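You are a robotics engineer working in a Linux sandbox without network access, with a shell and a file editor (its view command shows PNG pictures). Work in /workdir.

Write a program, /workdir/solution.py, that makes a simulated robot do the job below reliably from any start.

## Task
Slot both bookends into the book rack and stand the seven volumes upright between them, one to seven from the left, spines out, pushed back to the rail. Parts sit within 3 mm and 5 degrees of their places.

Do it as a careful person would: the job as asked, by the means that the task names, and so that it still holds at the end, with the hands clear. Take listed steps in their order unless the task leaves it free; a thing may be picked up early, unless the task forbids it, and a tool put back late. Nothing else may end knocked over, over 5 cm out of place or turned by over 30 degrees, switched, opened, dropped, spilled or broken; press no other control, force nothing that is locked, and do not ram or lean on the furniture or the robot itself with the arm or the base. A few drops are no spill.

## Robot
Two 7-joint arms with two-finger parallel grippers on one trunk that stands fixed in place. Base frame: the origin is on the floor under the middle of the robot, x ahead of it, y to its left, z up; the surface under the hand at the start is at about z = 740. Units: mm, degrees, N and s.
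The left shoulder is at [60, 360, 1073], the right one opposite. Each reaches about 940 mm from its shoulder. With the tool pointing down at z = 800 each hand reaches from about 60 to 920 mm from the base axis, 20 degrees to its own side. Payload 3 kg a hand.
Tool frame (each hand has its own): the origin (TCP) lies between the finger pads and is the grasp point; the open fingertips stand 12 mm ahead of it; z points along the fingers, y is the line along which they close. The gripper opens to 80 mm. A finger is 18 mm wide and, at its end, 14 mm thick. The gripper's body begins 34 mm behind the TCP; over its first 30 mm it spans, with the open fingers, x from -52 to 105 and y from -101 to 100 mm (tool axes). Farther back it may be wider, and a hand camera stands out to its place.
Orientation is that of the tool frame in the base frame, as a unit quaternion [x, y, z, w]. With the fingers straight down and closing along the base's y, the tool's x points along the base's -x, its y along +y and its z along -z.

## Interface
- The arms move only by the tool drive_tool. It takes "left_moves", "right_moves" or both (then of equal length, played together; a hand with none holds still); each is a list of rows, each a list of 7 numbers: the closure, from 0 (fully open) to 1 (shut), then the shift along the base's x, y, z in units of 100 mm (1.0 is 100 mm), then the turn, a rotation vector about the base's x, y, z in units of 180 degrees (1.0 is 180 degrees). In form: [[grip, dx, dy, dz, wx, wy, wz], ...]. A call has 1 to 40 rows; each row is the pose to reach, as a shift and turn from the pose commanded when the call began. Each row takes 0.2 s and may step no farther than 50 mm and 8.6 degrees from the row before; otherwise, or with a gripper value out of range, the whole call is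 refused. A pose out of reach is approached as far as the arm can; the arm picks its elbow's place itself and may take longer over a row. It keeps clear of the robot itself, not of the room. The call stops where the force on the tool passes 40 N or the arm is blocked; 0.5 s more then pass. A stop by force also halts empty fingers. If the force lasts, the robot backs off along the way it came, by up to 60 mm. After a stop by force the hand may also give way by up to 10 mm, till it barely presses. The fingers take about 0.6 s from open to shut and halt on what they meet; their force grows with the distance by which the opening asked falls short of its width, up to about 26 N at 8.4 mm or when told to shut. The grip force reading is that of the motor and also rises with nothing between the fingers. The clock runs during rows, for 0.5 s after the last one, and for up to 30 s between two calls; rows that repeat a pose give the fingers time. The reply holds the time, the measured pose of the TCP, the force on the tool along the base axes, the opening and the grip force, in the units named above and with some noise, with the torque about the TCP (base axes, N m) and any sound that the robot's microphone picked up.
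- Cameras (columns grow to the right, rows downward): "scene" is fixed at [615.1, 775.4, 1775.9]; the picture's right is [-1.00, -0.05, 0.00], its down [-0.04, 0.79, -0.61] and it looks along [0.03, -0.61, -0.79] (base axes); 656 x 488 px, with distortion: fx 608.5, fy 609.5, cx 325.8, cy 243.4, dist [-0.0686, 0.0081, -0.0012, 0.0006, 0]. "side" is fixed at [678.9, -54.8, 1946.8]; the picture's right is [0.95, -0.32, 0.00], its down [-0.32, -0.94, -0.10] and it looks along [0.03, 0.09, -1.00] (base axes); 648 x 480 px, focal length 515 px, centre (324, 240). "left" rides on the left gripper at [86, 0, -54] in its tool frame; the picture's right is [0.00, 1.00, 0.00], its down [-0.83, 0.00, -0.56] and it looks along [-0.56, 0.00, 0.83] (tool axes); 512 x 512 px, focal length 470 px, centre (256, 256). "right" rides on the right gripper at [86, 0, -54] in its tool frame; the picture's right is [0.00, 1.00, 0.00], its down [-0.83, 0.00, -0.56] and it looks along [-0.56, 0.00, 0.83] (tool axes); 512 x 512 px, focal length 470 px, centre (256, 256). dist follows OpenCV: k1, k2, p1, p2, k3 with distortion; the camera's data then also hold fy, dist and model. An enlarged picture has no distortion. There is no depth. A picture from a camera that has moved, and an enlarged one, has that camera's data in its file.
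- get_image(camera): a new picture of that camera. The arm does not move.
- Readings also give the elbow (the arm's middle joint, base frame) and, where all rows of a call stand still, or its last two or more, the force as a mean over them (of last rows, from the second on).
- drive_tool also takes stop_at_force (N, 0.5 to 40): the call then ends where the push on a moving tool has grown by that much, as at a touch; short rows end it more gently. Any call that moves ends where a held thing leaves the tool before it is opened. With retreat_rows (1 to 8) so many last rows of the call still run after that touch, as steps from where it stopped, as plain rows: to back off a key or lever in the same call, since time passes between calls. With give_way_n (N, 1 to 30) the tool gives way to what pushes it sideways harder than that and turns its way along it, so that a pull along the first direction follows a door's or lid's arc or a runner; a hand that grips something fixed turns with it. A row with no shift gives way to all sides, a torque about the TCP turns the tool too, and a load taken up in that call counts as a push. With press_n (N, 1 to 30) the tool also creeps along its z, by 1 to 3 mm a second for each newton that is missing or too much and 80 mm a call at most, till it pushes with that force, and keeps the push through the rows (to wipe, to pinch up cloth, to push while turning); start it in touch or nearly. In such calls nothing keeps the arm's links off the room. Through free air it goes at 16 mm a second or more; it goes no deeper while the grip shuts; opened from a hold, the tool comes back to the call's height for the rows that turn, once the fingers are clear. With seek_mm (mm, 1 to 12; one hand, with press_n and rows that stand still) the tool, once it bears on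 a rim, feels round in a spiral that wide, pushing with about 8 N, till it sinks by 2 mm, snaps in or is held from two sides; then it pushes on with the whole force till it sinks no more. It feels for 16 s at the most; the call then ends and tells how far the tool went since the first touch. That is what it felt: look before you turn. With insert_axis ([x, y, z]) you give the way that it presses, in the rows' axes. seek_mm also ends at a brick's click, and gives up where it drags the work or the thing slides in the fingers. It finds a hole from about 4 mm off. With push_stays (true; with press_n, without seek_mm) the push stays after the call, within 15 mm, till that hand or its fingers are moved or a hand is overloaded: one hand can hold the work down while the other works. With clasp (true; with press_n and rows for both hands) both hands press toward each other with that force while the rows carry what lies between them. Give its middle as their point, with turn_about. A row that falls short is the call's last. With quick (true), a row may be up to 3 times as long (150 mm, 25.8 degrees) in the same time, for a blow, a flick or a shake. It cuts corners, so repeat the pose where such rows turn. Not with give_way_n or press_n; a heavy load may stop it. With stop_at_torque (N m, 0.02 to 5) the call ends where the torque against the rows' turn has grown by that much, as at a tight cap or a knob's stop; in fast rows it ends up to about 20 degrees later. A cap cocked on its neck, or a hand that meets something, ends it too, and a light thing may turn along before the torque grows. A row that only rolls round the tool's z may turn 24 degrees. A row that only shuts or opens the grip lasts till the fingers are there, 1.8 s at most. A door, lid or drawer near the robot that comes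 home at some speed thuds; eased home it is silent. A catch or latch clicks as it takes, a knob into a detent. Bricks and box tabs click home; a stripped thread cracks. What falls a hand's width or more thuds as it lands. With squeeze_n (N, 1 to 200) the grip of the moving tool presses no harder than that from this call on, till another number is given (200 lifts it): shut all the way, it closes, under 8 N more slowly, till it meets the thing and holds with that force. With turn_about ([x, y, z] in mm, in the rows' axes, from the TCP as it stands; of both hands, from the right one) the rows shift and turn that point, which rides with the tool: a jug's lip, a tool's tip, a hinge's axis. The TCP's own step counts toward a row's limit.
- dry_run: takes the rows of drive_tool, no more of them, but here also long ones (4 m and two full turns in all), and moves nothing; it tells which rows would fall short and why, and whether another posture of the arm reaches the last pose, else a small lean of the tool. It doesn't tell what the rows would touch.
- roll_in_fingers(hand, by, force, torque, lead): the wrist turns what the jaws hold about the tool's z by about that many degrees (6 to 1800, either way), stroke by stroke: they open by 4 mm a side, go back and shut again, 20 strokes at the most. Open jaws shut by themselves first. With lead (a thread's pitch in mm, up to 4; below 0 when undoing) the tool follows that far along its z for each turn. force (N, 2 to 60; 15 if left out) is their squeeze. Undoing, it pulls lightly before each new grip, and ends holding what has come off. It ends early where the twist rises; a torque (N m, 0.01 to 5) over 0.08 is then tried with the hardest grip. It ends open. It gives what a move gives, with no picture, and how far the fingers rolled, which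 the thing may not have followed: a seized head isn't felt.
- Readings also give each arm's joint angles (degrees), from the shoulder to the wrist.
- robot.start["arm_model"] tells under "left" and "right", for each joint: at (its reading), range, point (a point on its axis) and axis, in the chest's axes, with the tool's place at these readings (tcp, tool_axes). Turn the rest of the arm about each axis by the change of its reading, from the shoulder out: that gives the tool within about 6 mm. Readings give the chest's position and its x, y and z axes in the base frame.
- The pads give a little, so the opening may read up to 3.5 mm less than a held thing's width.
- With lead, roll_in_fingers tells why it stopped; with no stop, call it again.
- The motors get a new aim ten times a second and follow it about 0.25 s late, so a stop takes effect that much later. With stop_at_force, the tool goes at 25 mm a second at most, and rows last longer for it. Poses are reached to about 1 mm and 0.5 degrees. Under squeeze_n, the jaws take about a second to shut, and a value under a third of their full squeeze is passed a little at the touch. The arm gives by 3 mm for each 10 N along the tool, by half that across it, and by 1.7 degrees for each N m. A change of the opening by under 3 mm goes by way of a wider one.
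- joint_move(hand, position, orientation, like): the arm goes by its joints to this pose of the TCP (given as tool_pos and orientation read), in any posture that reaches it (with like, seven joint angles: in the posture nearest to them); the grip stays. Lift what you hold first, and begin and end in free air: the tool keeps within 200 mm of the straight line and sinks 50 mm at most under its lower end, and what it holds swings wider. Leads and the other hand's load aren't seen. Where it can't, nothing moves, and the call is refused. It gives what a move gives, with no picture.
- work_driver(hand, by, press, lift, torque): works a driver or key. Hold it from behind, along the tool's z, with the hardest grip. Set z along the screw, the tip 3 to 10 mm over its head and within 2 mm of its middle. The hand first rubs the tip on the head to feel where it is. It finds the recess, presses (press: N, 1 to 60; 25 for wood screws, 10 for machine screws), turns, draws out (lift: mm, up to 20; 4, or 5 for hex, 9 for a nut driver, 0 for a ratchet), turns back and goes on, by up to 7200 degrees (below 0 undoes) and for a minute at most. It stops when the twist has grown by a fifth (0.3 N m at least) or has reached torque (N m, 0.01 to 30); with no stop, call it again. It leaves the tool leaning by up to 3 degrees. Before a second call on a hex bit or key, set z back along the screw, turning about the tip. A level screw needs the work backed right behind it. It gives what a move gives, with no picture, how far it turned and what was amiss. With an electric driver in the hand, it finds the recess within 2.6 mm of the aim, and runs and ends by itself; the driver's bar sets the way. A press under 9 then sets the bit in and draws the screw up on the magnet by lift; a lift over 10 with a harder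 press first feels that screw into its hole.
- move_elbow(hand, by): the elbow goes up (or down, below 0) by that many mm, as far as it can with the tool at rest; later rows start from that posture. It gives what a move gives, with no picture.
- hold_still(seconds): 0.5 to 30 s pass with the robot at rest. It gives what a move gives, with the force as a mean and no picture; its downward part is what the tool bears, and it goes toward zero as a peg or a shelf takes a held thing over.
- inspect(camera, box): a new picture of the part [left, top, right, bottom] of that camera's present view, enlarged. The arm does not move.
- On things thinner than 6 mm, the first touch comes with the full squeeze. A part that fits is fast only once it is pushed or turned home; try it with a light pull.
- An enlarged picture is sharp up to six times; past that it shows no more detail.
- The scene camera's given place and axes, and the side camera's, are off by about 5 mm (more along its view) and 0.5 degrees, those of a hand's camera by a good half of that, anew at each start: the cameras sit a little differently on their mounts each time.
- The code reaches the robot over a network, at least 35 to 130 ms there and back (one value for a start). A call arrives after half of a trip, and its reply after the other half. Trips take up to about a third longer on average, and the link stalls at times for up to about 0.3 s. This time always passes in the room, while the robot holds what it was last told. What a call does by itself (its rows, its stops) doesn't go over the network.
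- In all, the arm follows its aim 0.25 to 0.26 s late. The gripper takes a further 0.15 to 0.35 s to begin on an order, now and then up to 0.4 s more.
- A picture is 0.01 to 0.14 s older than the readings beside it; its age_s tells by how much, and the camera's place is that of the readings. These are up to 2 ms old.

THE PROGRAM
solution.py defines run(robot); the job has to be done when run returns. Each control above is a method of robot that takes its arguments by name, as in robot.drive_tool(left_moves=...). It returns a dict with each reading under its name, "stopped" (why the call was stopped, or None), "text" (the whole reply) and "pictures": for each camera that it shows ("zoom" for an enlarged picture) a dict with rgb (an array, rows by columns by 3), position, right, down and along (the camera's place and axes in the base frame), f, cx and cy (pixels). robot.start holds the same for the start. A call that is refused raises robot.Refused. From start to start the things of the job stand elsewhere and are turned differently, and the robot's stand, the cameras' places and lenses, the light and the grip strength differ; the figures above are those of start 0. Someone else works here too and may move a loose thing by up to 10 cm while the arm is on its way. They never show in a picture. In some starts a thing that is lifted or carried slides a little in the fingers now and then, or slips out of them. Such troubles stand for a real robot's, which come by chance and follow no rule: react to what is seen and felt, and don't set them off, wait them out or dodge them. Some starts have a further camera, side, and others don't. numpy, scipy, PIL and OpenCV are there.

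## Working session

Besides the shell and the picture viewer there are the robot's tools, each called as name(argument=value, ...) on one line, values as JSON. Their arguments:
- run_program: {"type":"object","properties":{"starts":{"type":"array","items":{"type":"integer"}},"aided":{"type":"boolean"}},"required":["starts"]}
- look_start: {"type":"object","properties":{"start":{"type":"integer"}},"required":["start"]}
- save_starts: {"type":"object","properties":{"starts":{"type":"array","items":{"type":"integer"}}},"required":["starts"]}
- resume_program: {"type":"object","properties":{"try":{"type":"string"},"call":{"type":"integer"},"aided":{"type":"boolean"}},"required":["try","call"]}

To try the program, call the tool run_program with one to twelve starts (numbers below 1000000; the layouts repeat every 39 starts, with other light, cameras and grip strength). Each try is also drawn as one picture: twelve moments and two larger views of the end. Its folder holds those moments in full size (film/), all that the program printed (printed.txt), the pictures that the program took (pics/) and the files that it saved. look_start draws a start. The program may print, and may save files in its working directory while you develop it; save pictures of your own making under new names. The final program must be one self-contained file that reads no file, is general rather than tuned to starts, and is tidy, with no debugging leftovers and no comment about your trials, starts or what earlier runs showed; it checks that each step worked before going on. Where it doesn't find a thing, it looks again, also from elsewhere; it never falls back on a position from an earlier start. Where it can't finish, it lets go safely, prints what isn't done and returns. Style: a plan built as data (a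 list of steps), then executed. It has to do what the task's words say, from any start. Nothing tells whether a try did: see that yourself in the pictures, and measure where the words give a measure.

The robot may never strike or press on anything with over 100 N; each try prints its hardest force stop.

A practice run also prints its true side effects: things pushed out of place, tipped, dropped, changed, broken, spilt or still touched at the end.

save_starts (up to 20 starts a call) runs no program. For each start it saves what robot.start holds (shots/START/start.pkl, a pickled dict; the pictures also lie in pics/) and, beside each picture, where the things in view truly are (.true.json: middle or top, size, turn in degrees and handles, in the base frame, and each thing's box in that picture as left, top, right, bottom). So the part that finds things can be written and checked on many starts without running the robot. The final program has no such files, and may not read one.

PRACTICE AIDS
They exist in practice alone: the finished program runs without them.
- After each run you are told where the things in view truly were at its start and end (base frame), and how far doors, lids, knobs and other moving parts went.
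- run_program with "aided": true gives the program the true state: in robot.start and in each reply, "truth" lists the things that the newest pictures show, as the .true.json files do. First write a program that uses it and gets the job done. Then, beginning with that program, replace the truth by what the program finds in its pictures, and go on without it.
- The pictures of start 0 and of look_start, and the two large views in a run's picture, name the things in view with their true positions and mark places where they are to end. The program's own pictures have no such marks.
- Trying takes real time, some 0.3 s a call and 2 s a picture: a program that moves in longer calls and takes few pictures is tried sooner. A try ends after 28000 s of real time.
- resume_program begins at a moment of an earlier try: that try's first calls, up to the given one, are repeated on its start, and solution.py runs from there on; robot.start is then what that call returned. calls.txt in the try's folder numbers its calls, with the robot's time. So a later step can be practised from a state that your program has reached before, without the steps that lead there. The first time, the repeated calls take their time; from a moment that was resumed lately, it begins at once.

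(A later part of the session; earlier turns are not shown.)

```bash
cd /workdir; cat src/50_reach.py
```

```text
# ---------------------------------------------------------------- where the hands can go

FRONT = turn("z", 90) @ DOWN
BY_SPINE = shift(0, 24 - BOOK_DEPTH / 2, 0) @ turn("x", 90) @ FRONT
BY_TOP = shift(0, 15 - BOOK_DEPTH / 2, BOOK_HEIGHT / 2 - 24) @ FRONT
BY_EDGE = shift(0, -8, PLATE[2] / 2 - 30.5) @ FRONT
PUSH = [shift(0, y, z) @ turn("x", 8) @ FRONT for y, z in ((-107, 146), (-67, 153), (-59.8, 147))]
PROUD, GAP = -68.0, 0.5
OVER_ROW, OVER_HOLDERS = BOOK_HEIGHT + 30, SPINE_LEVEL - TABLE + 12
MOST_SLIDE, MOST_FOOTWARD, MOST_TOPWARD = 60.0, 32.0, 14.0


def centred(grip):
    """A grip as parallel fingers make it: in the thing's middle plane, closing across it."""
    return shift(0, *grip[1:3, 3]) @ turn("x", np.degrees(np.arctan2(grip[1, 2], -grip[2, 2]))) @ FRONT


def shoulder(hand):
    return np.array([60.0, SIDE[hand] * 360.0, 1073.0])


def wrist_angles(hand, tools):
    """How far each tool is turned about the vertical, counted so that no way between two
    such angles passes the wrist's stop; and the angle midway between the stops."""
    axis = tools[..., :3, 2]
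    x, y, z = np.moveaxis(tools[..., :3, 3] - 207 * axis - shoulder(hand), -1, 0)
    out = np.hypot(x, y)
    slope = np.arctan2(z, out) - np.radians(np.interp(np.hypot(out, z), (400, 600, 750, 810), (64, 48, 32, 15)))
    forearm = np.stack([x, y, out * np.tan(slope)], -1)
    ahead = forearm - (forearm * axis).sum(-1, keepdims=True) * axis
    ahead += ahead[..., 2:] / (1 - axis[..., 2:]) * axis
    middle = np.degrees(np.arctan2(ahead[..., 1], ahead[..., 0])) - SIDE[hand] * 45
    spin = tools @ DOWN
    angle = np.degrees(np.arctan2(spin[..., 1, 0] - spin[..., 0, 1], spin[..., 0, 0] + spin[..., 1, 1]))
    return middle + wrap(angle - middle), middle


def spare_reach(hand, tools):
    """How far each tool pose is inside the arm's reach (mm) and the wrist's range (half degrees)."""
    axis = tools[..., :3, 2]
    wrist = tools[..., :3, 3] - 207 * axis - shoulder(hand)
    along = (wrist * axis).sum(-1)
    across = np.sqrt(np.maximum((wrist * wrist).sum(-1) - along ** 2, 0))
    angle, middle = wrist_angles(hand, tools)
    return np.minimum(719 - np.hypot(along, across - 88), 2 * (167 - np.abs(angle - middle)))


def grid_points(*blocks, spacing=22.0):
    """Points that fill boxes, each given by its least and greatest corner."""
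    return np.concatenate([list(itertools.product(*[
        np.linspace(a, b, int(np.ceil((b - a) / spacing)) + 1) for a, b in zip(*block)])) for block in blocks])


def rim_points(left, front, right, back, z):
    return grid_points(*[((left, y, z), (right, y, z)) for y in (front, back)],
                       *[((x, front, z), (x, back, z)) for x in (left, right)], spacing=15)


HAND_BODY = grid_points(((-25, -101, -34), (25, 101, -34)), ((-52, -15, -43), (-30, 15, -43)),
                        ((-52, -15, -85), (-52, 15, -85)), ((44, -20, -45), (115, 20, -45)),
                        ((115, -20, -90), (115, 20, -68)), ((-55, -40, -130), (55, 40, -130)))
FINGERS = grid_points(((-12, -48, -22), (12, 48, -22)), ((-9, -36, 12), (9, 36, 12)))
RACK_FOOT = rim_points(-RACK_HALF[0], -RACK_HALF[1], *RACK_HALF, 5)
ROW_TOP = rim_points(-SLOT_X - 6, RAIL_FACE - BOOK_DEPTH, SLOT_X + 6, RAIL_FACE, DECK + BOOK_HEIGHT)


def clearance(poses, points, boxes):
    """For each pose, the least distance from its points to any of the boxes."""
    least = np.full(len(poses), 999.0)
    for pose, half in boxes:
        beyond = np.abs(carry_all(inverse(pose) @ poses, points)) - half
        least = np.minimum(least, np.linalg.norm(np.maximum(beyond, 0), axis=2).min(1))
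    return least


def volume_size(number):
    return np.array([THICKNESS[number], BOOK_DEPTH, BOOK_HEIGHT])


def volume_place(number):
    """Where a volume belongs in the rack's frame: in a row that is centred between the slots."""
    widths = np.array(list(THICKNESS.values())) + GAP
    x = widths[:number].sum() - widths[number - 1] / 2 - widths.sum() / 2
    return shift(x, RAIL_FACE - BOOK_DEPTH / 2, DECK + BOOK_HEIGHT / 2)


def bookend_place(end):
    return shift(end * SLOT_X, 0, DECK - SLOT_DEPTH + PLATE[2] / 2)


def nearer_hand(pose):
    return min(HANDS, key=lambda hand: np.linalg.norm(pose[:3, 3] - shoulder(hand)))


def offset_needed(book, racks):
    """For each place of the rack: how far along the spine of a lying volume the hand has to
    shift, for its body to pass the filled rack."""
    across, _, along = np.moveaxis(carry_all(inverse(book) @ racks, ROW_TOP), 2, 0)
    footward = np.minimum(np.where(np.abs(across) < 109, along, 999).min(1) - 34, 0)
    topward = np.maximum(np.where(np.abs(across) < 109, along, -999).max(1) + 34, 0)
    return np.where(topward - MOST_TOPWARD < -footward - MOST_FOOTWARD, topward, footward)


def rail_grip(x, lean, cant, flip):
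    """A grip on the rail in the rack's frame; the tool may lean along it and cant across it."""
    y = (RAIL_FACE + RACK_HALF[1]) / 2 - 5 * np.sin(np.radians(cant))
    z = RAIL_TOP - (7 if cant else 13 if lean else 16)
    return shift(x, y, z) @ turn("x", cant) @ turn("y", lean) @ turn("z", flip) @ DOWN


def best_first(ways):
    return [way[1:] for way in sorted(ways, key=lambda way: -way[0])]


class RackPlanner:
    """Finds where the rack should stand so that both hands reach it, and how to get it there."""

    def __init__(self, volumes, bookends, racks):
        self.volumes, self.bookends = volumes, bookends
        self.tall = ([box(pose, volume_size(n)) for n, pose in volumes.items()]
                     + [box(pose, PLATE) for pose in bookends])
        self.holders = [box(on_table(*pose[:2, 3], yaw_of(pose)), (HOLDER_PITCH + 5, 160, 60))
                        for pose in (*volumes.values(), *bookends)]
        taken = self.holders + [rack_boxes(rack)[0] for rack in racks]
        corners = [carry(pose, half * (x, y, 0))[:2] for pose, half in taken for x in (1, -1) for y in (1, -1)]
        self.foremost = min(x for x, _ in corners[:4 * len(self.holders) + 4]) + 15
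        self.known_free = corners + [(self.foremost - 120, y) for _, y in corners]

    def room(self, racks, overhang=22):
        """The room around each rack pose: to the holders, and to the edge of the ground known to be free.
        The table may end just ahead of where the things stood, so the rack's middle keeps well behind that."""
        hull = ConvexHull(self.known_free).equations
        corners = (racks @ np.array([(x * 115, y * 68, 0, 1) for x in (1, -1) for y in (1, -1)]).T)[:, :2]
        inside = overhang - (hull[:, :2] @ corners + hull[:, 2:]).max((1, 2))
        inside = np.minimum(inside, (racks[:, 0, 3] - self.foremost) / 2)
        room = np.zeros(len(racks))
        room[inside > 0] = clearance(racks[inside > 0], RACK_FOOT, self.holders)
        return np.minimum(room, 10 + inside)

    def working_reach(self, racks):
        """The spare reach for the farthest of the moves that fill the rack."""
        spare = [spare_reach(OTHER[nearer_hand(pose)], racks @ tool) for n, pose in self.volumes.items()
                 for tool in (volume_place(n) @ shift(5, -30, OVER_ROW) @ BY_TOP,
                              *(shift(volume_place(n)[0, 3]) @ PUSH))]
        ends = [[spare_reach(hand, racks @ bookend_place(end * SIDE[hand]) @ shift(z=OVER_HOLDERS) @ BY_EDGE)
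                 for hand in HANDS] for end in (1, -1)]
        return np.min(spare + [np.min(ends, 1).max(0)], 0)

    def crowding(self, racks):
        """How much the filled rack is in the way of taking the volumes. Up to 1, sliding them helps."""
        shares = []
        for book in self.volumes.values():
            offset, hand = offset_needed(book, racks), nearer_hand(book)
            slide = MOST_SLIDE if min(apart(book, plate)[0] for plate in self.bookends) > 120 else 0
            ahead = slide if spare_reach(hand, shift(z=200) @ book @ shift(z=slide) @ BY_SPINE) > 5 else 0
            shares += [-offset / (slide + MOST_FOOTWARD), offset / (ahead + MOST_TOPWARD)]
        return np.max(shares, 0)

    def well_placed(self, racks, spare=5):
        good = (self.working_reach(racks) > spare) & (racks[:, 1, 0] < 0.1)
        good[good] = self.crowding(racks[good]) < 1
        return good

    def grip_margin(self, hand, racks, grip):
        """Positive where the hand can take that grip without touching anything else."""
        tools = racks @ grip
        margin = np.min([spare_reach(hand, pose) for pose in (tools, tools @ shift(z=-45))], 0) - 4
        if clearance(grip[None], HAND_BODY, rack_boxes(np.eye(4)) + [box(shift(z=-50), (2e3, 2e3, 100))])[0] < 5:
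            return np.full(len(racks), -99.0)
        room = clearance(tools[margin > 0], np.vstack([HAND_BODY, HAND_BODY - (0, 0, 45), FINGERS]), self.tall)
        margin[margin > 0] = np.minimum(margin[margin > 0], 3 * (room - 7))
        return margin

    def goals(self, rack):
        """Good places for the rack, and the merit of each."""
        goals = twist([(x, y, TABLE, 0, 0, yaw) for x in range(300, 850, 10)
                       for y in range(-240, 241, 5) for yaw in range(-185, 6, 5)])
        goals = goals[self.well_placed(goals)]
        room = self.room(goals)
        goals, room = goals[room > 4], room[room > 4]
        merit = (10 * np.sqrt(np.minimum(room, 25)) + 7 * np.sqrt(np.minimum(self.working_reach(goals), 50))
                 - 25 * self.crowding(goals) - 30 * goals[:, 1, 0]
                 - 0.05 * np.linalg.norm(goals[:, :3, 3] - rack[:3, 3], axis=1))
        best = np.argsort(-merit)[:3000]
        return goals[best], merit[best]

    def landings(self, goals, merit):
        """For each grip that can carry the rack level: the best goal where it can let go."""
        found = []
        for hand, lean, flip in itertools.product(HANDS, (0, 12, -12, 23, -23), (0, 180)):
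            grip = rail_grip(0, lean, 0, flip)
            margin = np.minimum(self.grip_margin(hand, goals, grip),
                                spare_reach(hand, goals @ shift(z=OVER_HOLDERS) @ grip) - 4)
            score = merit + np.minimum(margin, 20) - 0.4 * abs(lean) - 999 * (margin <= 0)
            if (margin > 0).any():
                found.append((score.max(), hand, grip, goals[score.argmax()]))
        return found

    def moves(self, rack):
        """Ways to move the rack, best first: hand, grip, the rack's poses, and whether it is lifted.
        Where the hand has no room to set it down at a goal, it is set down short of one and towed in."""
        goals, merit = self.goals(rack)
        if not len(goals):
            return
        landings, ways = self.landings(goals, merit), []
        if not landings:
            ways = [way for way in self.tows(rack, goals, []) if self.well_placed(way[3][-1:])[0]]
            landings = [] if ways else self.landings(*self.approaches(goals))
        ways += [(score + min(margin, 20), hand, grip, [goal], True) for score, hand, grip, goal in landings
                 for margin in self.grip_margin(hand, rack[None], grip) if margin > 0]
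        yield from best_first(ways)
        yield from best_first(self.tows(rack, goals, landings))

    def carried(self, hand, grip, rack, goal):
        """The rack's poses from lifting to just over the goal: as low as may be, turned where there is most room."""
        spin = wrist_angles(hand, goal @ grip)[0] - wrist_angles(hand, rack @ grip)[0]
        yaws, routes = yaw_of(rack) + np.linspace(0, spin, 2 + int(abs(spin) // 7)), []
        for offset in itertools.product(range(-100, 101, 20), range(-60, 61, 10)):
            spot = goal[:2, 3] + offset
            route = twist([(*place, TABLE, 0, 0, yaw) for place, yaw in (
                *zip(np.linspace(rack[:2, 3], spot, 12), itertools.repeat(yaws[0])),
                *zip(itertools.repeat(spot), yaws[1:-1]),
                *zip(np.linspace(spot, goal[:2, 3], 6), itertools.repeat(yaws[-1])))])
            room = np.clip(self.room(route, 35), 0, 20)
            score = room.min() + room.mean() - 0.03 * np.hypot(*offset)
            score += 5 * min(spare_reach(hand, shift(z=OVER_HOLDERS / 2) @ route @ grip).min() - 4, 0)
            routes.append((score, room.min(), route))
        _, room, route = max(routes, key=lambda route: route[0])
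        low = clearance(shift(z=15) @ route @ grip, np.vstack([HAND_BODY, FINGERS]), self.tall).min() > 7
        return shift(z=OVER_HOLDERS if room < 5 else 15 if low else 50) @ route

    def drags(self, rack):
        """For each point of the rail, the rack's poses by heading and step when it is drawn along a line,
        and for each hand and grip there how good each of these drags is (far below zero if impossible)."""
        for x, y in itertools.product((-100, -55, 0, 55, 100), (RAIL_FACE + 7, 5)):
            paths = np.array([towed(rack, (x, y), heading) for heading in range(0, 360, 10)])
            racks, shape, options = paths.reshape(-1, 4, 4), paths.shape[:2], []
            free = self.room(racks, 30) > min(self.room(rack[None], 30)[0] - 1, 3)
            cants = (0, 12, 22, 32) if y > RAIL_FACE else (0,)
            for hand, lean, cant, flip in itertools.product(HANDS, range(-45, 46, 15), cants, (0, 180)):
                grip = rail_grip(x, lean, cant, flip)
                start = self.grip_margin(hand, rack[None], grip)[0]
                if start > 0:
                    held = np.cumprod((free & (self.grip_margin(hand, racks, grip) > 0)).reshape(shape), 1)
                    ease = min(start, 10) - 1.5 * cant - 0.1 * abs(lean) - 15 * (y < RAIL_FACE)
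                    options.append((hand, grip, ease - np.arange(shape[1]) - 999 * (held == 0)))
            if options:
                yield paths, options

    def approaches(self, goals):
        """Places from which one drag leads to a goal (the best of each bearing), and the merit of each."""
        firsts = sorted(np.unique(np.round([yaw_of(goal) for goal in goals]), return_index=True)[1])[:4]
        racks, merit = map(np.concatenate, zip(*[
            (paths.reshape(-1, 4, 4), np.max([ease for _, _, ease in options], 0).ravel())
            for goal in goals[firsts] for paths, options in self.drags(goal)]))
        return racks[merit > -500], merit[merit > -500]

    def lift_margin(self, racks, landings):
        margins = [self.grip_margin(hand, racks, grip) for _, hand, grip, _ in landings]
        return np.max(margins + [np.zeros(len(racks))], 0)

    def tows(self, rack, goals, landings):
        """Ways to drag the rack to where it can be used or lifted, or else toward such a place."""
        ways, ends = [], np.array([(-80, 0, 0, 1), (80, 0, 0, 1)]).T
        near = twist([(*(rack[:3, 3] + (x, y, 0)), 0, 0, yaw_of(rack) + yaw) for x in range(-300, 101, 15)
                      for y in range(-120, 121, 6) for yaw in range(-40, 41, 8)])
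        near = near[self.room(near, 30) > 3]
        goals = np.concatenate([goals, near[self.lift_margin(near, landings) > 12]])
        nearest = KDTree((goals @ ends).reshape(len(goals), -1))
        to_go = nearest.query((rack @ ends).ravel())[0] + 10
        for paths, options in self.drags(rack):
            racks = paths.reshape(-1, 4, 4)
            lift = self.lift_margin(racks, landings)
            gain = np.where(self.well_placed(racks), 60 + np.minimum(self.working_reach(racks), 40),
                            np.where(lift > 5, 20 + np.minimum(lift, 30), 0))
            gain += np.minimum(self.room(racks, 30), 8)
            gain -= 80 * nearest.query((racks @ ends).reshape(len(racks), -1))[0] / to_go
            for hand, grip, ease in options:
                score = gain + ease.ravel()
                heading, step = divmod(score.argmax(), paths.shape[1])
                if score.max() > -500:
                    ways.append((score.max(), hand, grip, paths[heading, :step + 1], False))
        return ways


def towed(rack, point, heading, step=15.0, count=14, gyration=110.0):
    """The poses that the rack passes, sliding freely, when a point of it is drawn along a line."""
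    pull, poses = step / 3 * np.array([np.cos(np.radians(heading)), np.sin(np.radians(heading))]), []
    for _ in range(3 * count):
        lever = rack[:2, :2] @ (-point[1], point[0]) / gyration
        slide = np.linalg.solve(np.eye(2) + np.outer(lever, lever), pull)
        rack = moved(rack, [*slide, 0, 0, 0, np.degrees(lever @ slide / gyration)])
        poses.append(rack)
    return poses[2::3]
```

```bash
cd /workdir; sed -n 1,300p src/70_job.py
```

```text
# ---------------------------------------------------------------- the job

LOOKOUTS = [("left", 545, 180), ("right", 545, -270), ("left", 355, 180), ("right", 355, -270),
            ("left", 680, 260), ("right", 680, -200), ("left", 460, 340), ("right", 460, -100),
            ("left", 600, 40), ("right", 600, -400)]
FOOT = (0, 0, -BOOK_HEIGHT / 2)
CORNER = np.array([0, -PLATE[1] / 2, -PLATE[2] / 2])
LAST = max(THICKNESS)


def size_of(thing):
    return volume_size(thing) if thing in THICKNESS else PLATE


def meeting_pose(giver):
    """Where a volume is passed on: tilted, its spine toward the giver and its top toward the taker."""
    return shift(600, 0, 1050) @ turn("z", 90 + SIDE[giver] * 90) @ turn("x", -45)


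class Job:
    """What is known of the things, and the steps that move them. A thing is a volume's
    number, or for a bookend the name of the hand on whose side it waits."""

    def __init__(self, robot):
        self.arms = Arms(robot)
        self.rack = None
        self.rack_trail = []    # every place where the rack has stood
        self.rail_grips = []    # every tool pose at which the rack has been reached for
        self.sought = set(THICKNESS)    # the volumes whose place is not known, or in doubt
        self.stored = {}        # thing: its pose in its holder, as last seen there
        self.held = {}          # thing: the hand, and the tool's pose in the thing's frame
        self.placed = {}        # thing: its pose in the rack's frame
        self.worker = {}        # thing: the hand that put it there
        self.slots = {}         # bookend: -1 for the left slot, 1 for the right one
        self.spines = {}        # volume: the Pattern of its spine
        self.slid = dict.fromkeys(THICKNESS, 0.0)    # volume: how far it has been slid in its holder

    def home(self, number):
        return self.stored[number] @ shift(z=-self.slid[number])

    def waiting(self):
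        return set(THICKNESS) - set(self.placed) - set(self.held)

    def boxes(self):
        """The volumes and bookends, as boxes that may block a view."""
        poses = {**self.stored, **{thing: self.rack @ pose for thing, pose in self.placed.items()},
                 **{thing: self.arms.tool(hand) @ inverse(grip) for thing, (hand, grip) in self.held.items()}}
        return [box(pose, size_of(thing) + (4 if thing in THICKNESS else 12, 4, 4)) for thing, pose in poses.items()]

    def free_hands(self):
        return [hand for hand in HANDS if not self.arms.loaded(hand)]

    def approach(self, tool, opening, hand=None):
        """Brings the free hand that reaches it best to a pose, the given one if that will do."""
        hand = max(self.free_hands(), key=lambda h: min(spare_reach(h, raised(tool, CLEAR_EMPTY)), 20) + (h == hand))
        self.arms.park(OTHER[hand])
        self.arms.travel(hand, tool, opening=opening)
        return hand

    def clear_hands(self):
        for hand in sorted(HANDS, key=lambda hand: -SIDE[hand] * self.arms.tool(hand)[1, 3]):
            self.arms.park(hand)

    def regroup(self):
        """After a trouble: draws the hands back and looks afresh at what may have moved."""
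        self.clear_hands()
        for thing, (hand, _) in list(self.held.items()):
            if not self.arms.loaded(hand):
                del self.held[thing]
                if thing in THICKNESS:
                    self.sought.add(thing)
                    self.reseat(thing)
        if self.rack is not None and not self.measure_rack(self.rack):
            self.find_rack()
        if self.stored and self.sought:
            self.find_volumes()

    def let_go(self):
        self.put_back()
        self.clear_hands()

    # ------------------------------------------------------------ finding things

    def overviews(self):
        """Pictures of the table from above, from one place after another."""
        for hand, x, y in LOOKOUTS:
            if hand in self.free_hands():
                self.arms.park(OTHER[hand])
                self.arms.travel(hand, shift(x, y, 1230) @ turn("y", 10) @ DOWN, opening=80)
                yield self.arms.look(hand)

    def find_rack(self):
        self.clear_hands()
        fixed = (self.arms.look(camera) for camera in self.arms.robot.start["pictures"] if camera not in HANDS)
        for view in itertools.chain(fixed, self.overviews()):
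            rack = spot_rack(view)
            if rack is not None and self.measure_rack(rack):
                return
        raise Trouble("the rack is not to be seen")

    def measure_rack(self, rack):
        """Looks at the rack from several sides. That gives its place, and the hand cameras' true poses."""
        views, middle = [], carry(rack, (0, 0, DECK))
        for hand in self.free_hands():
            self.arms.park(OTHER[hand])
            rings = ([aimed(middle, SIDE[hand] * yaw, tilt, distance) for tilt, distance in
                      ((5, 330), (15, 370), (25, 440))] for yaw in range(20, -81, -10))
            rings = [[pose for pose in ring if spare_reach(hand, pose) > 15] for ring in rings]
            poses = [ring[0] for ring in rings if ring]
            for k in sorted({0, len(poses) // 2, len(poses) - 1} if poses else ()):
                self.arms.travel(hand, poses[k], opening=80)
                views.append(self.arms.look(hand))
        if not views:
            return False
        mounts = dict(self.arms.mounts)
        rack, _ = fit_rack(views, rack, (24, 12), self.boxes())
        rack, (rim, _) = fit_rack(views, rack, (10, 5, 3, 2), self.boxes(), None if self.placed else mounts)
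        log("measure", len(views), xyz(rack), rim, miss("book rack", rack), *mounts.values())  # dev
        if rim > 0.75:
            self.rack, self.arms.mounts = rack, mounts
            self.rack_trail.append(rack)
        return rim > 0.75

    def check_rack(self, view):
        """Brings the rack's place up to date."""
        rack, (rim, _) = fit_rack([view], self.rack, (16, 8, 4, 2), self.boxes())
        log("  rack", difference(np.eye(4), inverse(self.rack) @ rack)[[0, 1, 5]], rim, miss("book rack", rack))  # dev
        if rim < 0.7:
            raise Trouble("the rack is not where it was")
        self.rack = rack

    def find_volumes(self):
        views, matches, found = self.overviews(), [], {}
        while not self.sought <= set(found):
            view = next(views, None)
            if view is None:
                raise Trouble(f"volumes {sorted(self.sought - set(found))} are not to be seen")
            matches += spine_matches(view)
            found = best_matches(matches)
        self.stored.update({number: book for number, book in found.items() if number in self.waiting()})
        self.sought.clear()
        log("volumes", *["%d %s" % (n, found[n][:2, 3]) for n in sorted(found)])  # dev

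    def find_bookend(self, hand):
        """Looks for a bookend beyond either end of the row of volumes on this side."""
        row = sorted((book for book in map(self.home, THICKNESS) if nearer_hand(book) == hand),
                     key=lambda book: -SIDE[hand] * book[1, 3])
        self.arms.park(OTHER[hand])
        for book, outward in zip(row[:1] + row[-1:], (SIDE[hand], -SIDE[hand])):
            guess = on_table(*book[:2, 3], wrap(2 * yaw_of(book) + 180) / 2 - 90, TABLE + HOLDER_FLOOR)
            guess = guess @ shift(-outward * (HOLDER_PITCH + 1.5), 0, PLATE[2] / 2)
            for yaw in (70, 45):
                tool = guess @ shift(-outward * 40, 0, 200) @ turn("z", -outward * yaw) @ FRONT
                if spare_reach(hand, tool) > 5:
                    self.arms.travel(hand, tool, opening=80)
                    plate, score = fit_bookend(self.arms.look(hand), guess, 12, 12)
                    log("bookend", hand, score, miss("slot-in bookend", plate))  # dev
                    if score > 18:
                        self.stored[hand] = on_table(*carry(plate, (0, 0, 30))[:2], yaw_of(guess), guess[2, 3])
                        return
        self.sought |= self.waiting()
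        raise Trouble(f"the bookend on the {hand} is not to be seen")

    # ------------------------------------------------------------ making the work reachable

    def set_rack(self):
        """Moves the rack until both hands reach all of it."""
        for _ in range(8):
            planner = RackPlanner({number: self.home(number) for number in THICKNESS},
                                  [self.stored[hand] for hand in HANDS if hand in self.stored], self.rack_trail)
            if planner.well_placed(self.rack[None])[0]:
                return
            self.let_go()
            ways = (way for way in planner.moves(self.rack)
                    if all(max(apart(self.rack @ way[1], tried)) > 6 for tried in self.rail_grips))
            for hand, grip, path, lifted in itertools.islice(ways, 30):
                path = planner.carried(hand, grip, self.rack, path[0]) if lifted else path
                before = self.rack @ grip @ shift(z=-45)
                if self.arms.can_follow(hand, [raised(before, CLEAR_EMPTY), before,
                                               *[rack @ grip for rack in (self.rack, *path)]]):
                    log("move rack", hand, "lift" if lifted else "tow", grip[:3, 3], grip[:3, 2], xyz(path[-1]))  # dev
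                    self.move_rack(hand, grip, path, lifted)
                    break
            else:
                self.rail_grips.clear()
                break
        raise Trouble("the rack cannot be brought within reach of both hands")

    def move_rack(self, hand, grip, path, lifted):
        """Takes the rack by its rail and moves it; whatever happens, sets it down and finds it again."""
        arms, tool = self.arms, self.rack @ grip
        self.rail_grips.append(tool)
        arms.travel(hand, raised(tool @ shift(z=-45), CLEAR_EMPTY), opening=42)
        arms.go(hand, tool @ shift(z=-45), step=20)
        holds = arms.feel(hand, tool, 6, 2) < 3 and 10 < arms.grip(hand, 0) < 26
        if holds and lifted:
            arms.drive(hand, way(hand, tool, shift(z=12) @ tool, 4) + [shift(z=12) @ tool] * 3)
            holds = arms.force(hand)[2] < -11 and abs(arms.reading[hand + "_torque"] @ tool[:3, 1]) < 0.35
        log("  rail", holds, arms.width(hand), arms.reading[hand + "_ft_force"], arms.reading[hand + "_torque"] @ tool[:3, :3])  # dev
        if holds:
            arms.drive(hand, route(hand, [arms.tool(hand), *(path @ grip)], 16 if lifted else 8))
        if lifted and arms.loaded(hand):
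            arms.feel(hand, (0, 0, tool[2, 3] - 2 - arms.tool(hand)[2, 3]), 16, 2)
        rack, holds = arms.tool(hand) @ inverse(grip), holds and arms.loaded(hand)
        log("  down", holds, xyz(rack), arms.width(hand), arms.reading[hand + "_ft_force"], arms.reading[hand + "_torque"])  # dev
        arms.grip(hand, 42)
        arms.go(hand, arms.tool(hand) @ shift(z=-45), step=15)
        if not (holds and self.measure_rack(on_table(*rack[:2, 3], yaw_of(rack)))):
            self.find_rack()

    def slide_volumes(self):
        """Slides those volumes along their holder that the filled rack would keep the hand from."""
        for number in THICKNESS:
            if -20 <= offset_needed(self.stored[number], self.rack[None])[0] <= 6:
                continue
            wanted = np.clip(1.1 * offset_needed(self.home(number), self.rack[None])[0], -MOST_SLIDE, MOST_SLIDE)
            if abs(wanted - self.slid[number]) < 1:
                continue
            self.put_back()
            hand = self.grasp_volume(number, 0)
            start = self.arms.tool(hand)
            self.arms.go(hand, shift(z=4) @ start, step=4)
            self.arms.feel(hand, self.stored[number][:3, 2] * (wanted - self.slid[number]), 6, 3)
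            self.arms.feel(hand, (0, 0, -5), 4)
            slide = (self.arms.tool(hand) - start)[:3, 3] @ self.stored[number][:3, 2]
            self.stored[number] = self.stored[number] @ shift(z=slide)
            self.slid[number] += slide
            log("  slid", number, wanted, slide)  # dev
            self.release(number, 5)

    # ------------------------------------------------------------ taking things and passing them on

    def hover(self, hand, tool, opening):
        """Brings the open fingers to just over a grip."""
        self.arms.opening[hand] = opening
        self.arms.go(hand, raised(tool, self.arms.tool(hand)[2, 3]), shift(z=48) @ tool)
        self.arms.settle(hand, (0, 0, 0), tool[:3, 3], 0.6)

    def take(self, thing, hand, pose, grip):
        """Moves the open fingers in, shuts them, and makes sure that they have the thing."""
        arms, start, opening = self.arms, self.arms.tool(hand), self.arms.opening[hand]
        left = arms.feel(hand, (pose @ grip - start)[:3, 3], 6, 2)
        width = arms.grip(hand, 0) if left < 16 else 0
        log("  take", thing, left, width, arms.reading[hand + "_ft_force"], arms.reading[hand + "_torque"])  # dev
        if abs(width - size_of(thing)[0]) > 0.9:
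            arms.grip(hand, opening)
            arms.go(hand, start, step=10)
            raise Trouble(f"the {hand} hand did not get what it reached for")
        self.held[thing] = hand, centred(inverse(pose) @ arms.tool(hand))

    def release(self, thing, play):
        """Opens the fingers by that much more than a thing's thickness and lifts them off it."""
        hand = self.held.pop(thing)[0]
        self.arms.grip(hand, size_of(thing)[0] + play)
        self.arms.go(hand, shift(z=50) @ self.arms.tool(hand), step=12)

    def put_back(self):
        """Stands what the hands hold in its holder again."""
        for thing, (hand, grip) in list(self.held.items()):
            tool = self.stored[thing] @ (BY_SPINE if thing in THICKNESS else BY_EDGE)
            hanging = inverse(grip)[2]
            tool[2, 3] = TABLE + HOLDER_FLOOR + hanging[3] + np.abs(hanging[:3]) @ size_of(thing) / 2
            self.arms.park(OTHER[hand])
            self.arms.travel(hand, shift(z=OVER_HOLDERS) @ tool)
            for aside in (0, 2.5, -2.5):
                self.arms.go(hand, tool @ shift(0, aside, -50), step=10)
                if self.arms.feel(hand, (0, 0, -53), 4, 2) < 12:
                    break
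            self.release(thing, 5)

    def look_at_spine(self, number):
        """A close picture of a volume's place in its holder, from the hand that is to take it."""
        hand = nearer_hand(self.home(number))
        self.arms.park(OTHER[hand])
        self.arms.travel(hand, self.stored[number] @ BY_SPINE @ shift(20, 0, -136), opening=60)
        return hand, self.arms.look(hand)

    def reseat(self, number):
        """If a fallen volume leans out of its holder, draws its spine back over its place so that it drops in."""
        arms, place = self.arms, self.stored[number]
        for _ in range(3):
            hand, view = self.look_at_spine(number)
            book, score = sketched_spine(number, 1).align(view, place, (50, 0, 30, 0, 4, 0))
            aside, _, along = carry(inverse(place), book[:3, 3])
            log("reseat", number, score, aside, along, miss(number, book))  # dev
            if score < 0.7 or abs(aside) < 6:
                return
            tool = place @ shift(aside, -37, np.clip(along, -10, 10)) @ BY_SPINE
            self.hover(hand, tool, THICKNESS[number] + 20)
            arms.feel(hand, (0, 0, -48), 3, 2)
            arms.grip(hand, THICKNESS[number] + 8)
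            arms.feel(hand, -(aside + 4 * np.sign(aside)) * place[:3, 0], 8, 2)
            arms.go(hand, shift(z=40) @ arms.tool(hand), step=10)

    def grasp_volume(self, number, offset=None):
        """Takes a volume in its holder by the spine, off its middle as far as the rack makes necessary."""
        if offset is None:
            offset = np.clip(offset_needed(self.stored[number], self.rack[None])[0], -60, MOST_TOPWARD)
```

```bash
cd /workdir; sed -n 301,580p src/70_job.py; cat dev/debug.py dev/build.py
```

```text
        grip = shift(z=offset) @ BY_SPINE
        hand, view = self.look_at_spine(number)
        book, score = sketched_spine(number, 1).align(view, self.stored[number], (10, 0, 10, 0, 4, 0))
        best = max(sketched_spine(other, 1).align(view, book, (1, 0, 1, 0, 0, 0))[1] for other in THICKNESS)
        log("volume", number, offset, score, best, difference(self.stored[number], book)[[0, 1, 5]], miss(number, book))  # dev
        there = score > max(0.7, best - 0.04)
        if there:
            self.stored[number], self.spines[number] = book, photographed_spine(view, number, book)
            self.hover(hand, book @ grip, THICKNESS[number] + 5)
            _, score = self.spines[number].align(self.arms.look(hand), book, (3, 2, 3, 0, 0, 0))
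            log("  again", score)  # dev
        if not (there and score > 0.7):
            self.sought.add(number)
            raise Trouble(f"volume {number} is not where it was")
        self.take(number, hand, book, grip)
        return hand

    def check_hold(self, number, view):
        """Measures how a volume sits in the fingers."""
        (hand, grip), spine = self.held[number], self.spines[number]
        tool = self.arms.tool(hand)
        book, score = spine.align(view, tool @ inverse(grip), (1.9, 26, 26, 30, 0, 0), pivot=grip[:3, 3])
        log("  hold", score, difference(grip, inverse(book) @ tool)[:4], self.arms.width(hand), miss(number, book))  # dev
        if score < 0.7:
            raise Trouble(f"volume {number} is not seen in the {hand} hand")
        self.held[number] = hand, centred(inverse(book) @ tool)
        return self.held[number][1]

    def pass_volume(self, number):
        """Passes a volume from the hand that has its spine to the one that takes its top."""
        arms, (giver, grip) = self.arms, self.held[number]
        taker, meeting = OTHER[giver], meeting_pose(giver)
        arms.park(taker)
        arms.travel(giver, meeting @ grip, 1040)
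        arms.opening[taker] = THICKNESS[number] + 30
        aslant = meeting @ shift(SIDE[giver] * 35) @ BY_TOP @ turn("z", SIDE[giver] * -20)
        arms.go(taker, aslant @ shift(z=-110), aslant @ shift(z=-75))
        grip = self.check_hold(number, arms.look(taker))
        book = arms.tool(giver) @ inverse(grip)
        arms.go(taker, book @ BY_TOP @ shift(z=-50))
        self.take(number, taker, book, BY_TOP)
        arms.grip(giver, THICKNESS[number] + 22)
        arms.go(giver, arms.tool(giver) @ shift(z=-100))
        arms.park(giver)

    # ------------------------------------------------------------ the bookends

    def slot_bookend(self, hand):
        if not self.placed:
            self.set_rack()
            self.slide_volumes()
            ways = [{hand: end * SIDE[hand] for hand in HANDS} for end in (-1, 1)]
            self.slots = max(ways, key=lambda slots: min(
                spare_reach(hand, self.rack @ bookend_place(end) @ shift(z=OVER_HOLDERS) @ BY_EDGE)
                for hand, end in slots.items()))
        if hand not in self.held and hand not in self.placed:
            self.find_bookend(hand)
            self.hover(hand, self.stored[hand] @ BY_EDGE, 30)
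            self.take(hand, hand, self.stored[hand], BY_EDGE)
            self.arms.go(hand, shift(z=40) @ self.arms.tool(hand), step=8)
        if hand in self.held:
            self.present_bookend(hand, self.slots[hand])
            self.insert_bookend(hand, self.slots[hand])
        plate, score = fit_bookend(self.front_view(hand), self.rack @ self.placed[hand], 3, 3)
        log("  slotted", score, difference(self.placed[hand], inverse(self.rack) @ plate)[[0, 1, 4]], miss("slot-in bookend", plate))  # dev
        if score < 9:
            raise Doubt(f"the {hand} bookend is not seen in its slot")

    def present_bookend(self, hand, end):
        """Rests a bookend on the deck beside its slot and grips it anew, which sets it square in
        the fingers. Then measures where its foot is."""
        arms, grip = self.arms, self.held[hand][1]
        resting = shift(-end * 14, 0, SLOT_DEPTH) @ bookend_place(end)
        arms.park(OTHER[hand])
        arms.travel(hand, self.rack @ resting @ shift(z=OVER_HOLDERS - SLOT_DEPTH) @ grip, 1020)
        self.check_rack(arms.look(hand))
        arms.go(hand, self.rack @ resting @ shift(z=65) @ grip, step=15)
        arms.feel(hand, (0, 0, -57), 4, 3)
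        self.check_rack(arms.look(hand))
        arms.settle(hand, (0, 0, 0), (self.rack @ resting @ grip)[:3, 3], 1.5)
        left = arms.feel(hand, (0, 0, -12), 3)
        log("  rest", left, carry(inverse(self.rack) @ arms.tool(hand), carry(inverse(grip), CORNER)))  # dev
        arms.grip(hand, 7)
        arms.drive(hand, way(hand, arms.tool(hand), self.rack @ resting @ BY_EDGE, 4))
        arms.grip(hand, 0)
        grip = centred(inverse(self.rack @ resting) @ arms.tool(hand))
        self.held[hand] = hand, grip
        arms.go(hand, shift(z=8) @ arms.tool(hand), step=4)
        tip = plate_tip(arms.look(hand), arms.tool(hand) @ inverse(grip))
        if tip is None:
            raise Trouble(f"the foot of the {hand} bookend is not to be seen")
        self.held[hand] = hand, inverse(shift(*tip)) @ grip
        log("  tip", *tip, arms.width(hand), miss("slot-in bookend", arms.tool(hand) @ inverse(self.held[hand][1])))  # dev

    def insert_bookend(self, hand, end):
        """Dips the near corner into the slot, draws it to the slot's end, levels the plate and sinks it."""
        arms, grip = self.arms, self.held[hand][1]
        corner = carry(inverse(grip), CORNER)

        def corner_at(x, y, z, pitch):
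            return (self.rack @ shift(end * SLOT_X + x, y - SLOT_HALF[1], DECK + z)
                    @ turn("x", pitch) @ shift(*-CORNER) @ grip)

        def depth():
            return TABLE + DECK - carry(arms.tool(hand), corner)[2]

        for x in (0, 1.2, -1.2, 2.4, -2.4):
            arms.go(hand, corner_at(x, 6, 6, 4), step=8)
            arms.settle(hand, corner, carry(corner_at(x, 6, 6, 4), corner), 0.6)
            if arms.feel(hand, (0, 0, -10.5), 4) < 2.5:
                arms.feel(hand, corner_at(x, -1.5, -4.5, 4), 4)
                arms.feel(hand, corner_at(x, -2, -5.5, 0), 5)
                for _ in range(3):
                    log("   sink", depth(), arms.reading[hand + "_ft_force"], arms.reading[hand + "_torque"])  # dev
                    if arms.feel(hand, 0.15 * arms.force(hand) * (1, 1, 0) - (0, 0, SLOT_DEPTH + 1 - depth()), 6) < 3:
                        break
            log("  insert", x, depth(), arms.reading[hand + "_ft_force"], arms.reading[hand + "_torque"])  # dev
            if depth() > SLOT_DEPTH - 6:
                self.placed[hand] = bookend_place(end)
                self.release(hand, 28)
                return
            arms.go(hand, shift(z=depth() + 8) @ arms.tool(hand), step=5)
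        raise Trouble(f"the {hand} bookend does not go into its slot")

    def spread_bookend(self):
        """With one finger, tips the right bookend outward in its slot, so that the last volume fits in."""
        start = self.rack @ shift(SLOT_X - 10 + 40, -25, 205) @ FRONT
        hand = self.approach(start, 80)
        self.arms.settle(hand, (0, 0, 0), start[:3, 3])
        left = self.arms.feel(hand, (0, 0, -26), 4, 2)
        rest = self.arms.feel(hand, self.rack[:3, 0] * 13, 3)
        log("  spread", hand, left, rest)  # dev
        self.arms.go(hand, start, step=8)

    def snug_bookend(self, end):
        """Tips a bookend from whatever lean it has up against the volumes."""
        start, goal = (self.rack @ shift(end * (SLOT_X + x), -25, 178) @ FRONT for x in (32, 13.8))
        hand = self.approach(start, 0)
        left = self.arms.feel(hand, (goal - self.arms.tool(hand))[:3, 3], 3)
        self.arms.go(hand, start, step=3)
        log("  snug", left)  # dev

    # ------------------------------------------------------------ the volumes

    def stand_volume(self, number):
        if number == LAST and number not in self.placed:
            self.spread_bookend()
        if number not in self.held and number not in self.placed:
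            hand = self.grasp_volume(number)
            self.arms.go(hand, shift(z=40) @ self.arms.tool(hand), step=8)
        if number in self.held and abs(self.held[number][1][2, 2]) < 0.7:
            self.pass_volume(number)
        if number in self.held:
            self.set_down(number)
        self.push_home(number)
        self.check_row(number)

    def set_down(self, number):
        """Lowers a volume into the row, so far forward that the fingers stay in front of the others."""
        arms, (hand, grip), place = self.arms, self.held[number], volume_place(number)
        place[1, 3] = PROUD - grip[1, 3]
        arms.park(OTHER[hand])
        arms.travel(hand, self.rack @ place @ shift(5, 0, OVER_ROW) @ grip, 1070)
        view = arms.look(hand)
        grip = self.check_hold(number, view)
        self.check_rack(view)
        place[1, 3] = PROUD - grip[1, 3]
        foot, stand = carry(inverse(grip), FOOT), carry(self.rack @ place, FOOT)
        for aside in (2.5, 4.5, 1) if number == LAST else (9, 14):
            entry = self.rack @ place @ shift(aside, 0, BOOK_HEIGHT + 10)
            arms.go(hand, entry @ grip, step=10)
            arms.settle(hand, foot, carry(entry, FOOT), 0.5)
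            if arms.feel(hand, (0, 0, -26), 4, 1.5) < 2.5 or not arms.loaded(hand):
                break
        else:
            raise Trouble(f"volume {number} does not go into the row")
        if arms.feel(hand, stand + (0, 0, 6) - carry(arms.tool(hand), foot), 6, 4) > 12 and arms.loaded(hand):
            raise Trouble(f"volume {number} met something on its way down")
        if arms.loaded(hand):
            arms.settle(hand, foot, stand)
            left = arms.feel(hand, (0, 0, -15), 4, 0.8)
            log("  down", left, carry(inverse(self.rack) @ arms.tool(hand), foot) - carry(place, FOOT), arms.reading[hand + "_ft_force"], arms.reading[hand + "_torque"])  # dev
        self.worker[number], self.placed[number] = self.held.pop(number)[0], place
        arms.grip(hand, THICKNESS[number] + 12)
        arms.go(hand, self.rack @ shift(place[0, 3], -115, 165) @ FRONT, step=12)

    def push_home(self, number, deeper=0.0):
        """Pushes a volume back to the rail with the shut fingers. They first rise a little, to ease it
        onto the deck, and then sink, so that it does not tip backward."""
        arms, hand, x = self.arms, self.worker[number], volume_place(number)[0, 3]
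        start, *goals = self.rack @ shift(x, deeper) @ PUSH
        arms.grip(hand, 0)
        if apart(arms.tool(hand), start)[0] > 40:
            arms.park(OTHER[hand])
            arms.travel(hand, start)
        arms.go(hand, start, step=15)
        for goal, tries in zip(goals, (8, 2)):
            for _ in range(tries):
                left = arms.feel(hand, (goal - arms.tool(hand))[:3, 3], 6, 1.5)
                log("  push", left, arms.reading[hand + "_ft_force"])  # dev
                if left < 2:
                    break
        arms.go(hand, self.rack @ shift(x, -90, 152) @ FRONT, step=10)
        self.placed[number] = volume_place(number)

    def front_view(self, hand):
        view = self.arms.look(self.approach(self.rack @ shift(0, -170, 260) @ FRONT, 80, hand))
        self.check_rack(view)
        return view

    def volume_error(self, number, view):
        """How far a volume is to the right of and behind its place, and its lean; far off if it isn't seen."""
        place = self.rack @ volume_place(number)
        book, score = self.spines[number].align(view, place, (4, 8, 0, 0, 2, 0), pivot=FOOT)
        log("  stands", number, score, difference(np.eye(4), inverse(place) @ book)[[0, 1, 4]], miss(number, book))  # dev
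        return difference(np.eye(4), inverse(place) @ book)[[0, 1, 4]] if score > 0.75 else (0, -99, 0)

    def check_row(self, *numbers):
        """Looks at these volumes from the front, and pushes again those that are not back at the rail."""
        for repeat in range(3):
            view = self.front_view(self.worker[numbers[-1]])
            errors = {number: self.volume_error(number, view) for number in numbers}
            limit = max(-1.6, np.median([error[1] for error in errors.values()]) - 1.3)
            proud = [number for number in numbers if errors[number][1] < limit]
            if not proud or repeat == 2:
                break
            for number in proud:
                self.push_home(number, 0.5 * repeat)
        amiss = [number for number in numbers if (np.abs(errors[number]) > (3.5, 3, 3)).any()]
        if amiss:
            raise Doubt(f"volumes {amiss} are not seen in their places")


PLAN = [
    ("find the rack", Job.find_rack),
    ("find the volumes", Job.find_volumes),
    *[(f"find the {hand} bookend", Job.find_bookend, hand) for hand in HANDS],
    ("set the rack within reach", Job.set_rack),
    ("make way for the hands", Job.slide_volumes),
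    *[(f"slot the {hand} bookend", Job.slot_bookend, hand) for hand in HANDS],
    *[(f"stand volume {number}", Job.stand_volume, number) for number in THICKNESS],
    *[(f"close up the {side} end of the row", Job.snug_bookend, -SIDE[side]) for side in HANDS],
    ("check the row", Job.check_row, *THICKNESS),
    ("take the hands away", Job.clear_hands),
]
ATTEMPTS = 3


def attempt(job, name, action, *arguments):
    """Tries a step a few times. Returns None once it has worked, or else the last trouble."""
    log("==", name)  # dev
    trouble = None
    for _ in range(ATTEMPTS):
        try:
            if trouble:
                job.regroup()
            return action(job, *arguments)
        except Exception as caught:
            trouble = caught
            print(f"{name}: {trouble}")
            log("TROUBLE", trouble, "" if isinstance(trouble, Trouble) else __import__("traceback").format_exc())  # dev
            job.arms.look("scene")  # dev
    return trouble


def run(robot):
    job, undone = Job(robot), []
    for index, step in enumerate(PLAN):
        trouble = attempt(job, *step)
        if isinstance(trouble, Doubt):
            undone.append(step[0])
        elif trouble:
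            undone += [name for name, *_ in PLAN[index:]]
            attempt(job, "let go", Job.let_go)
            break
    print("Not done: " + ", ".join(undone) if undone else "Done.")


np.set_printoptions(precision=1, suppress=True, linewidth=170)
NAMES = {1: 'red', 2: 'orange', 3: 'yellow', 4: 'green', 5: 'teal', 6: 'blue', 7: 'purple'}
DEV = {'truth': [], 'pics': 0, 'calls': 0, 'clock': 0}


def log(*a):
    with open('log.txt', 'a') as f:
        print('[%d c%d]' % (DEV['clock'], DEV['calls']), *[('%.2f' % x if isinstance(x, (float, np.floating)) else x) for x in a], file=f)


def true_of(name, near=None):
    name = NAMES[name] + ' volume' if name in NAMES else name
    ts = [t for t in DEV['truth'] if t['name'] == name]
    if near is not None:
        ts.sort(key=lambda t: np.linalg.norm(np.array(t['centre']) - near[:3, 3]))
    return ts[0] if ts else None


def miss(name, pose):
    t = true_of(name, pose)
    if t is None:
        return ''
    d = pose[:3, 3] - t['centre'] + ((0, 0, 34) if name == 'book rack' else 0)
    return 'MISS %s yaw %.1f tilt %d' % (d, wrap(2 * (yaw_of(pose) - t['yaw'])) / 2, t['tilt'])


def xyz(pose):
    return np.array([*pose[:3, 3], yaw_of(pose)])


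class Spy:
    def __init__(self, robot):
        self.robot, self.start, self.Refused = robot, robot.start, robot.Refused

    def __getattr__(self, name):
        def call(**kw):
            r = getattr(self.robot, name)(**kw)
            DEV['calls'] += 1
            DEV['clock'] = r.get('clock', DEV['clock'])
            if r.get('pictures'):
                DEV['pics'] += 1
                DEV['truth'] = r.get('truth') or []
            with open('replies.txt', 'a') as f:
                hs = [h for h in HANDS if h + '_moves' in kw]
                print(DEV['calls'], r.get('clock'), name, kw.get('camera', ''), *[(h[0], len(kw[h + '_moves']), r[h + '_tool_pos'], 'w', r[h + '_gripper_width'], r[h + '_grip_force'], 'F', r[h + '_ft_force'], 'T', r[h + '_torque']) for h in hs if h + '_tool_pos' in r], (r.get('stopped') or '')[:70], file=f)
                if r.get('pictures') and r.get('truth'):
                    import json
                    json.dump(r['truth'], open('truth_%d.json' % DEV['calls'], 'w'))
            extra = [x for x in r['text'].split('\n') if 'sound' in x.lower() or 'microph' in x.lower() or 'heard' in x.lower()]
            if extra:
                log('SOUND', extra)
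            if r.get('stopped') and 'as much as was asked' not in r['stopped']:
                log('STOP', r['stopped'][:200])
            return r
        return call


plain_run = run


def run(robot):
    plain_run(Spy(robot))

import glob,sys,re
final='final' in sys.argv
files=sorted(glob.glob('/workdir/src/*.py'))
text=''.join(open(f).read() for f in files)
if final:
    text=''.join(l for l in text.splitlines(True) if not l.rstrip().endswith('# dev'))
else:
    text+=open('/workdir/dev/debug.py').read()
    for a in sys.argv[1:]: text+=open(a).read()
compile(text,'solution','exec')
open('/workdir/solution.py','w').write(text); print(len(text.splitlines()),'lines')
```

```bash
cd /workdir; ls; ls -d */021* 021* 2>/dev/null | head -20
```

```text
dev
pics
runs
shots
solution.py
src
start0
summ.py
summ.txt
runs/021_start117
runs/021_start125
runs/021_start127
runs/021_start130
runs/021_start131
runs/021_start135
runs/021_start136
runs/021_start138
runs/021_start139
runs/021_start142
runs/021_start145
runs/021_start151
```

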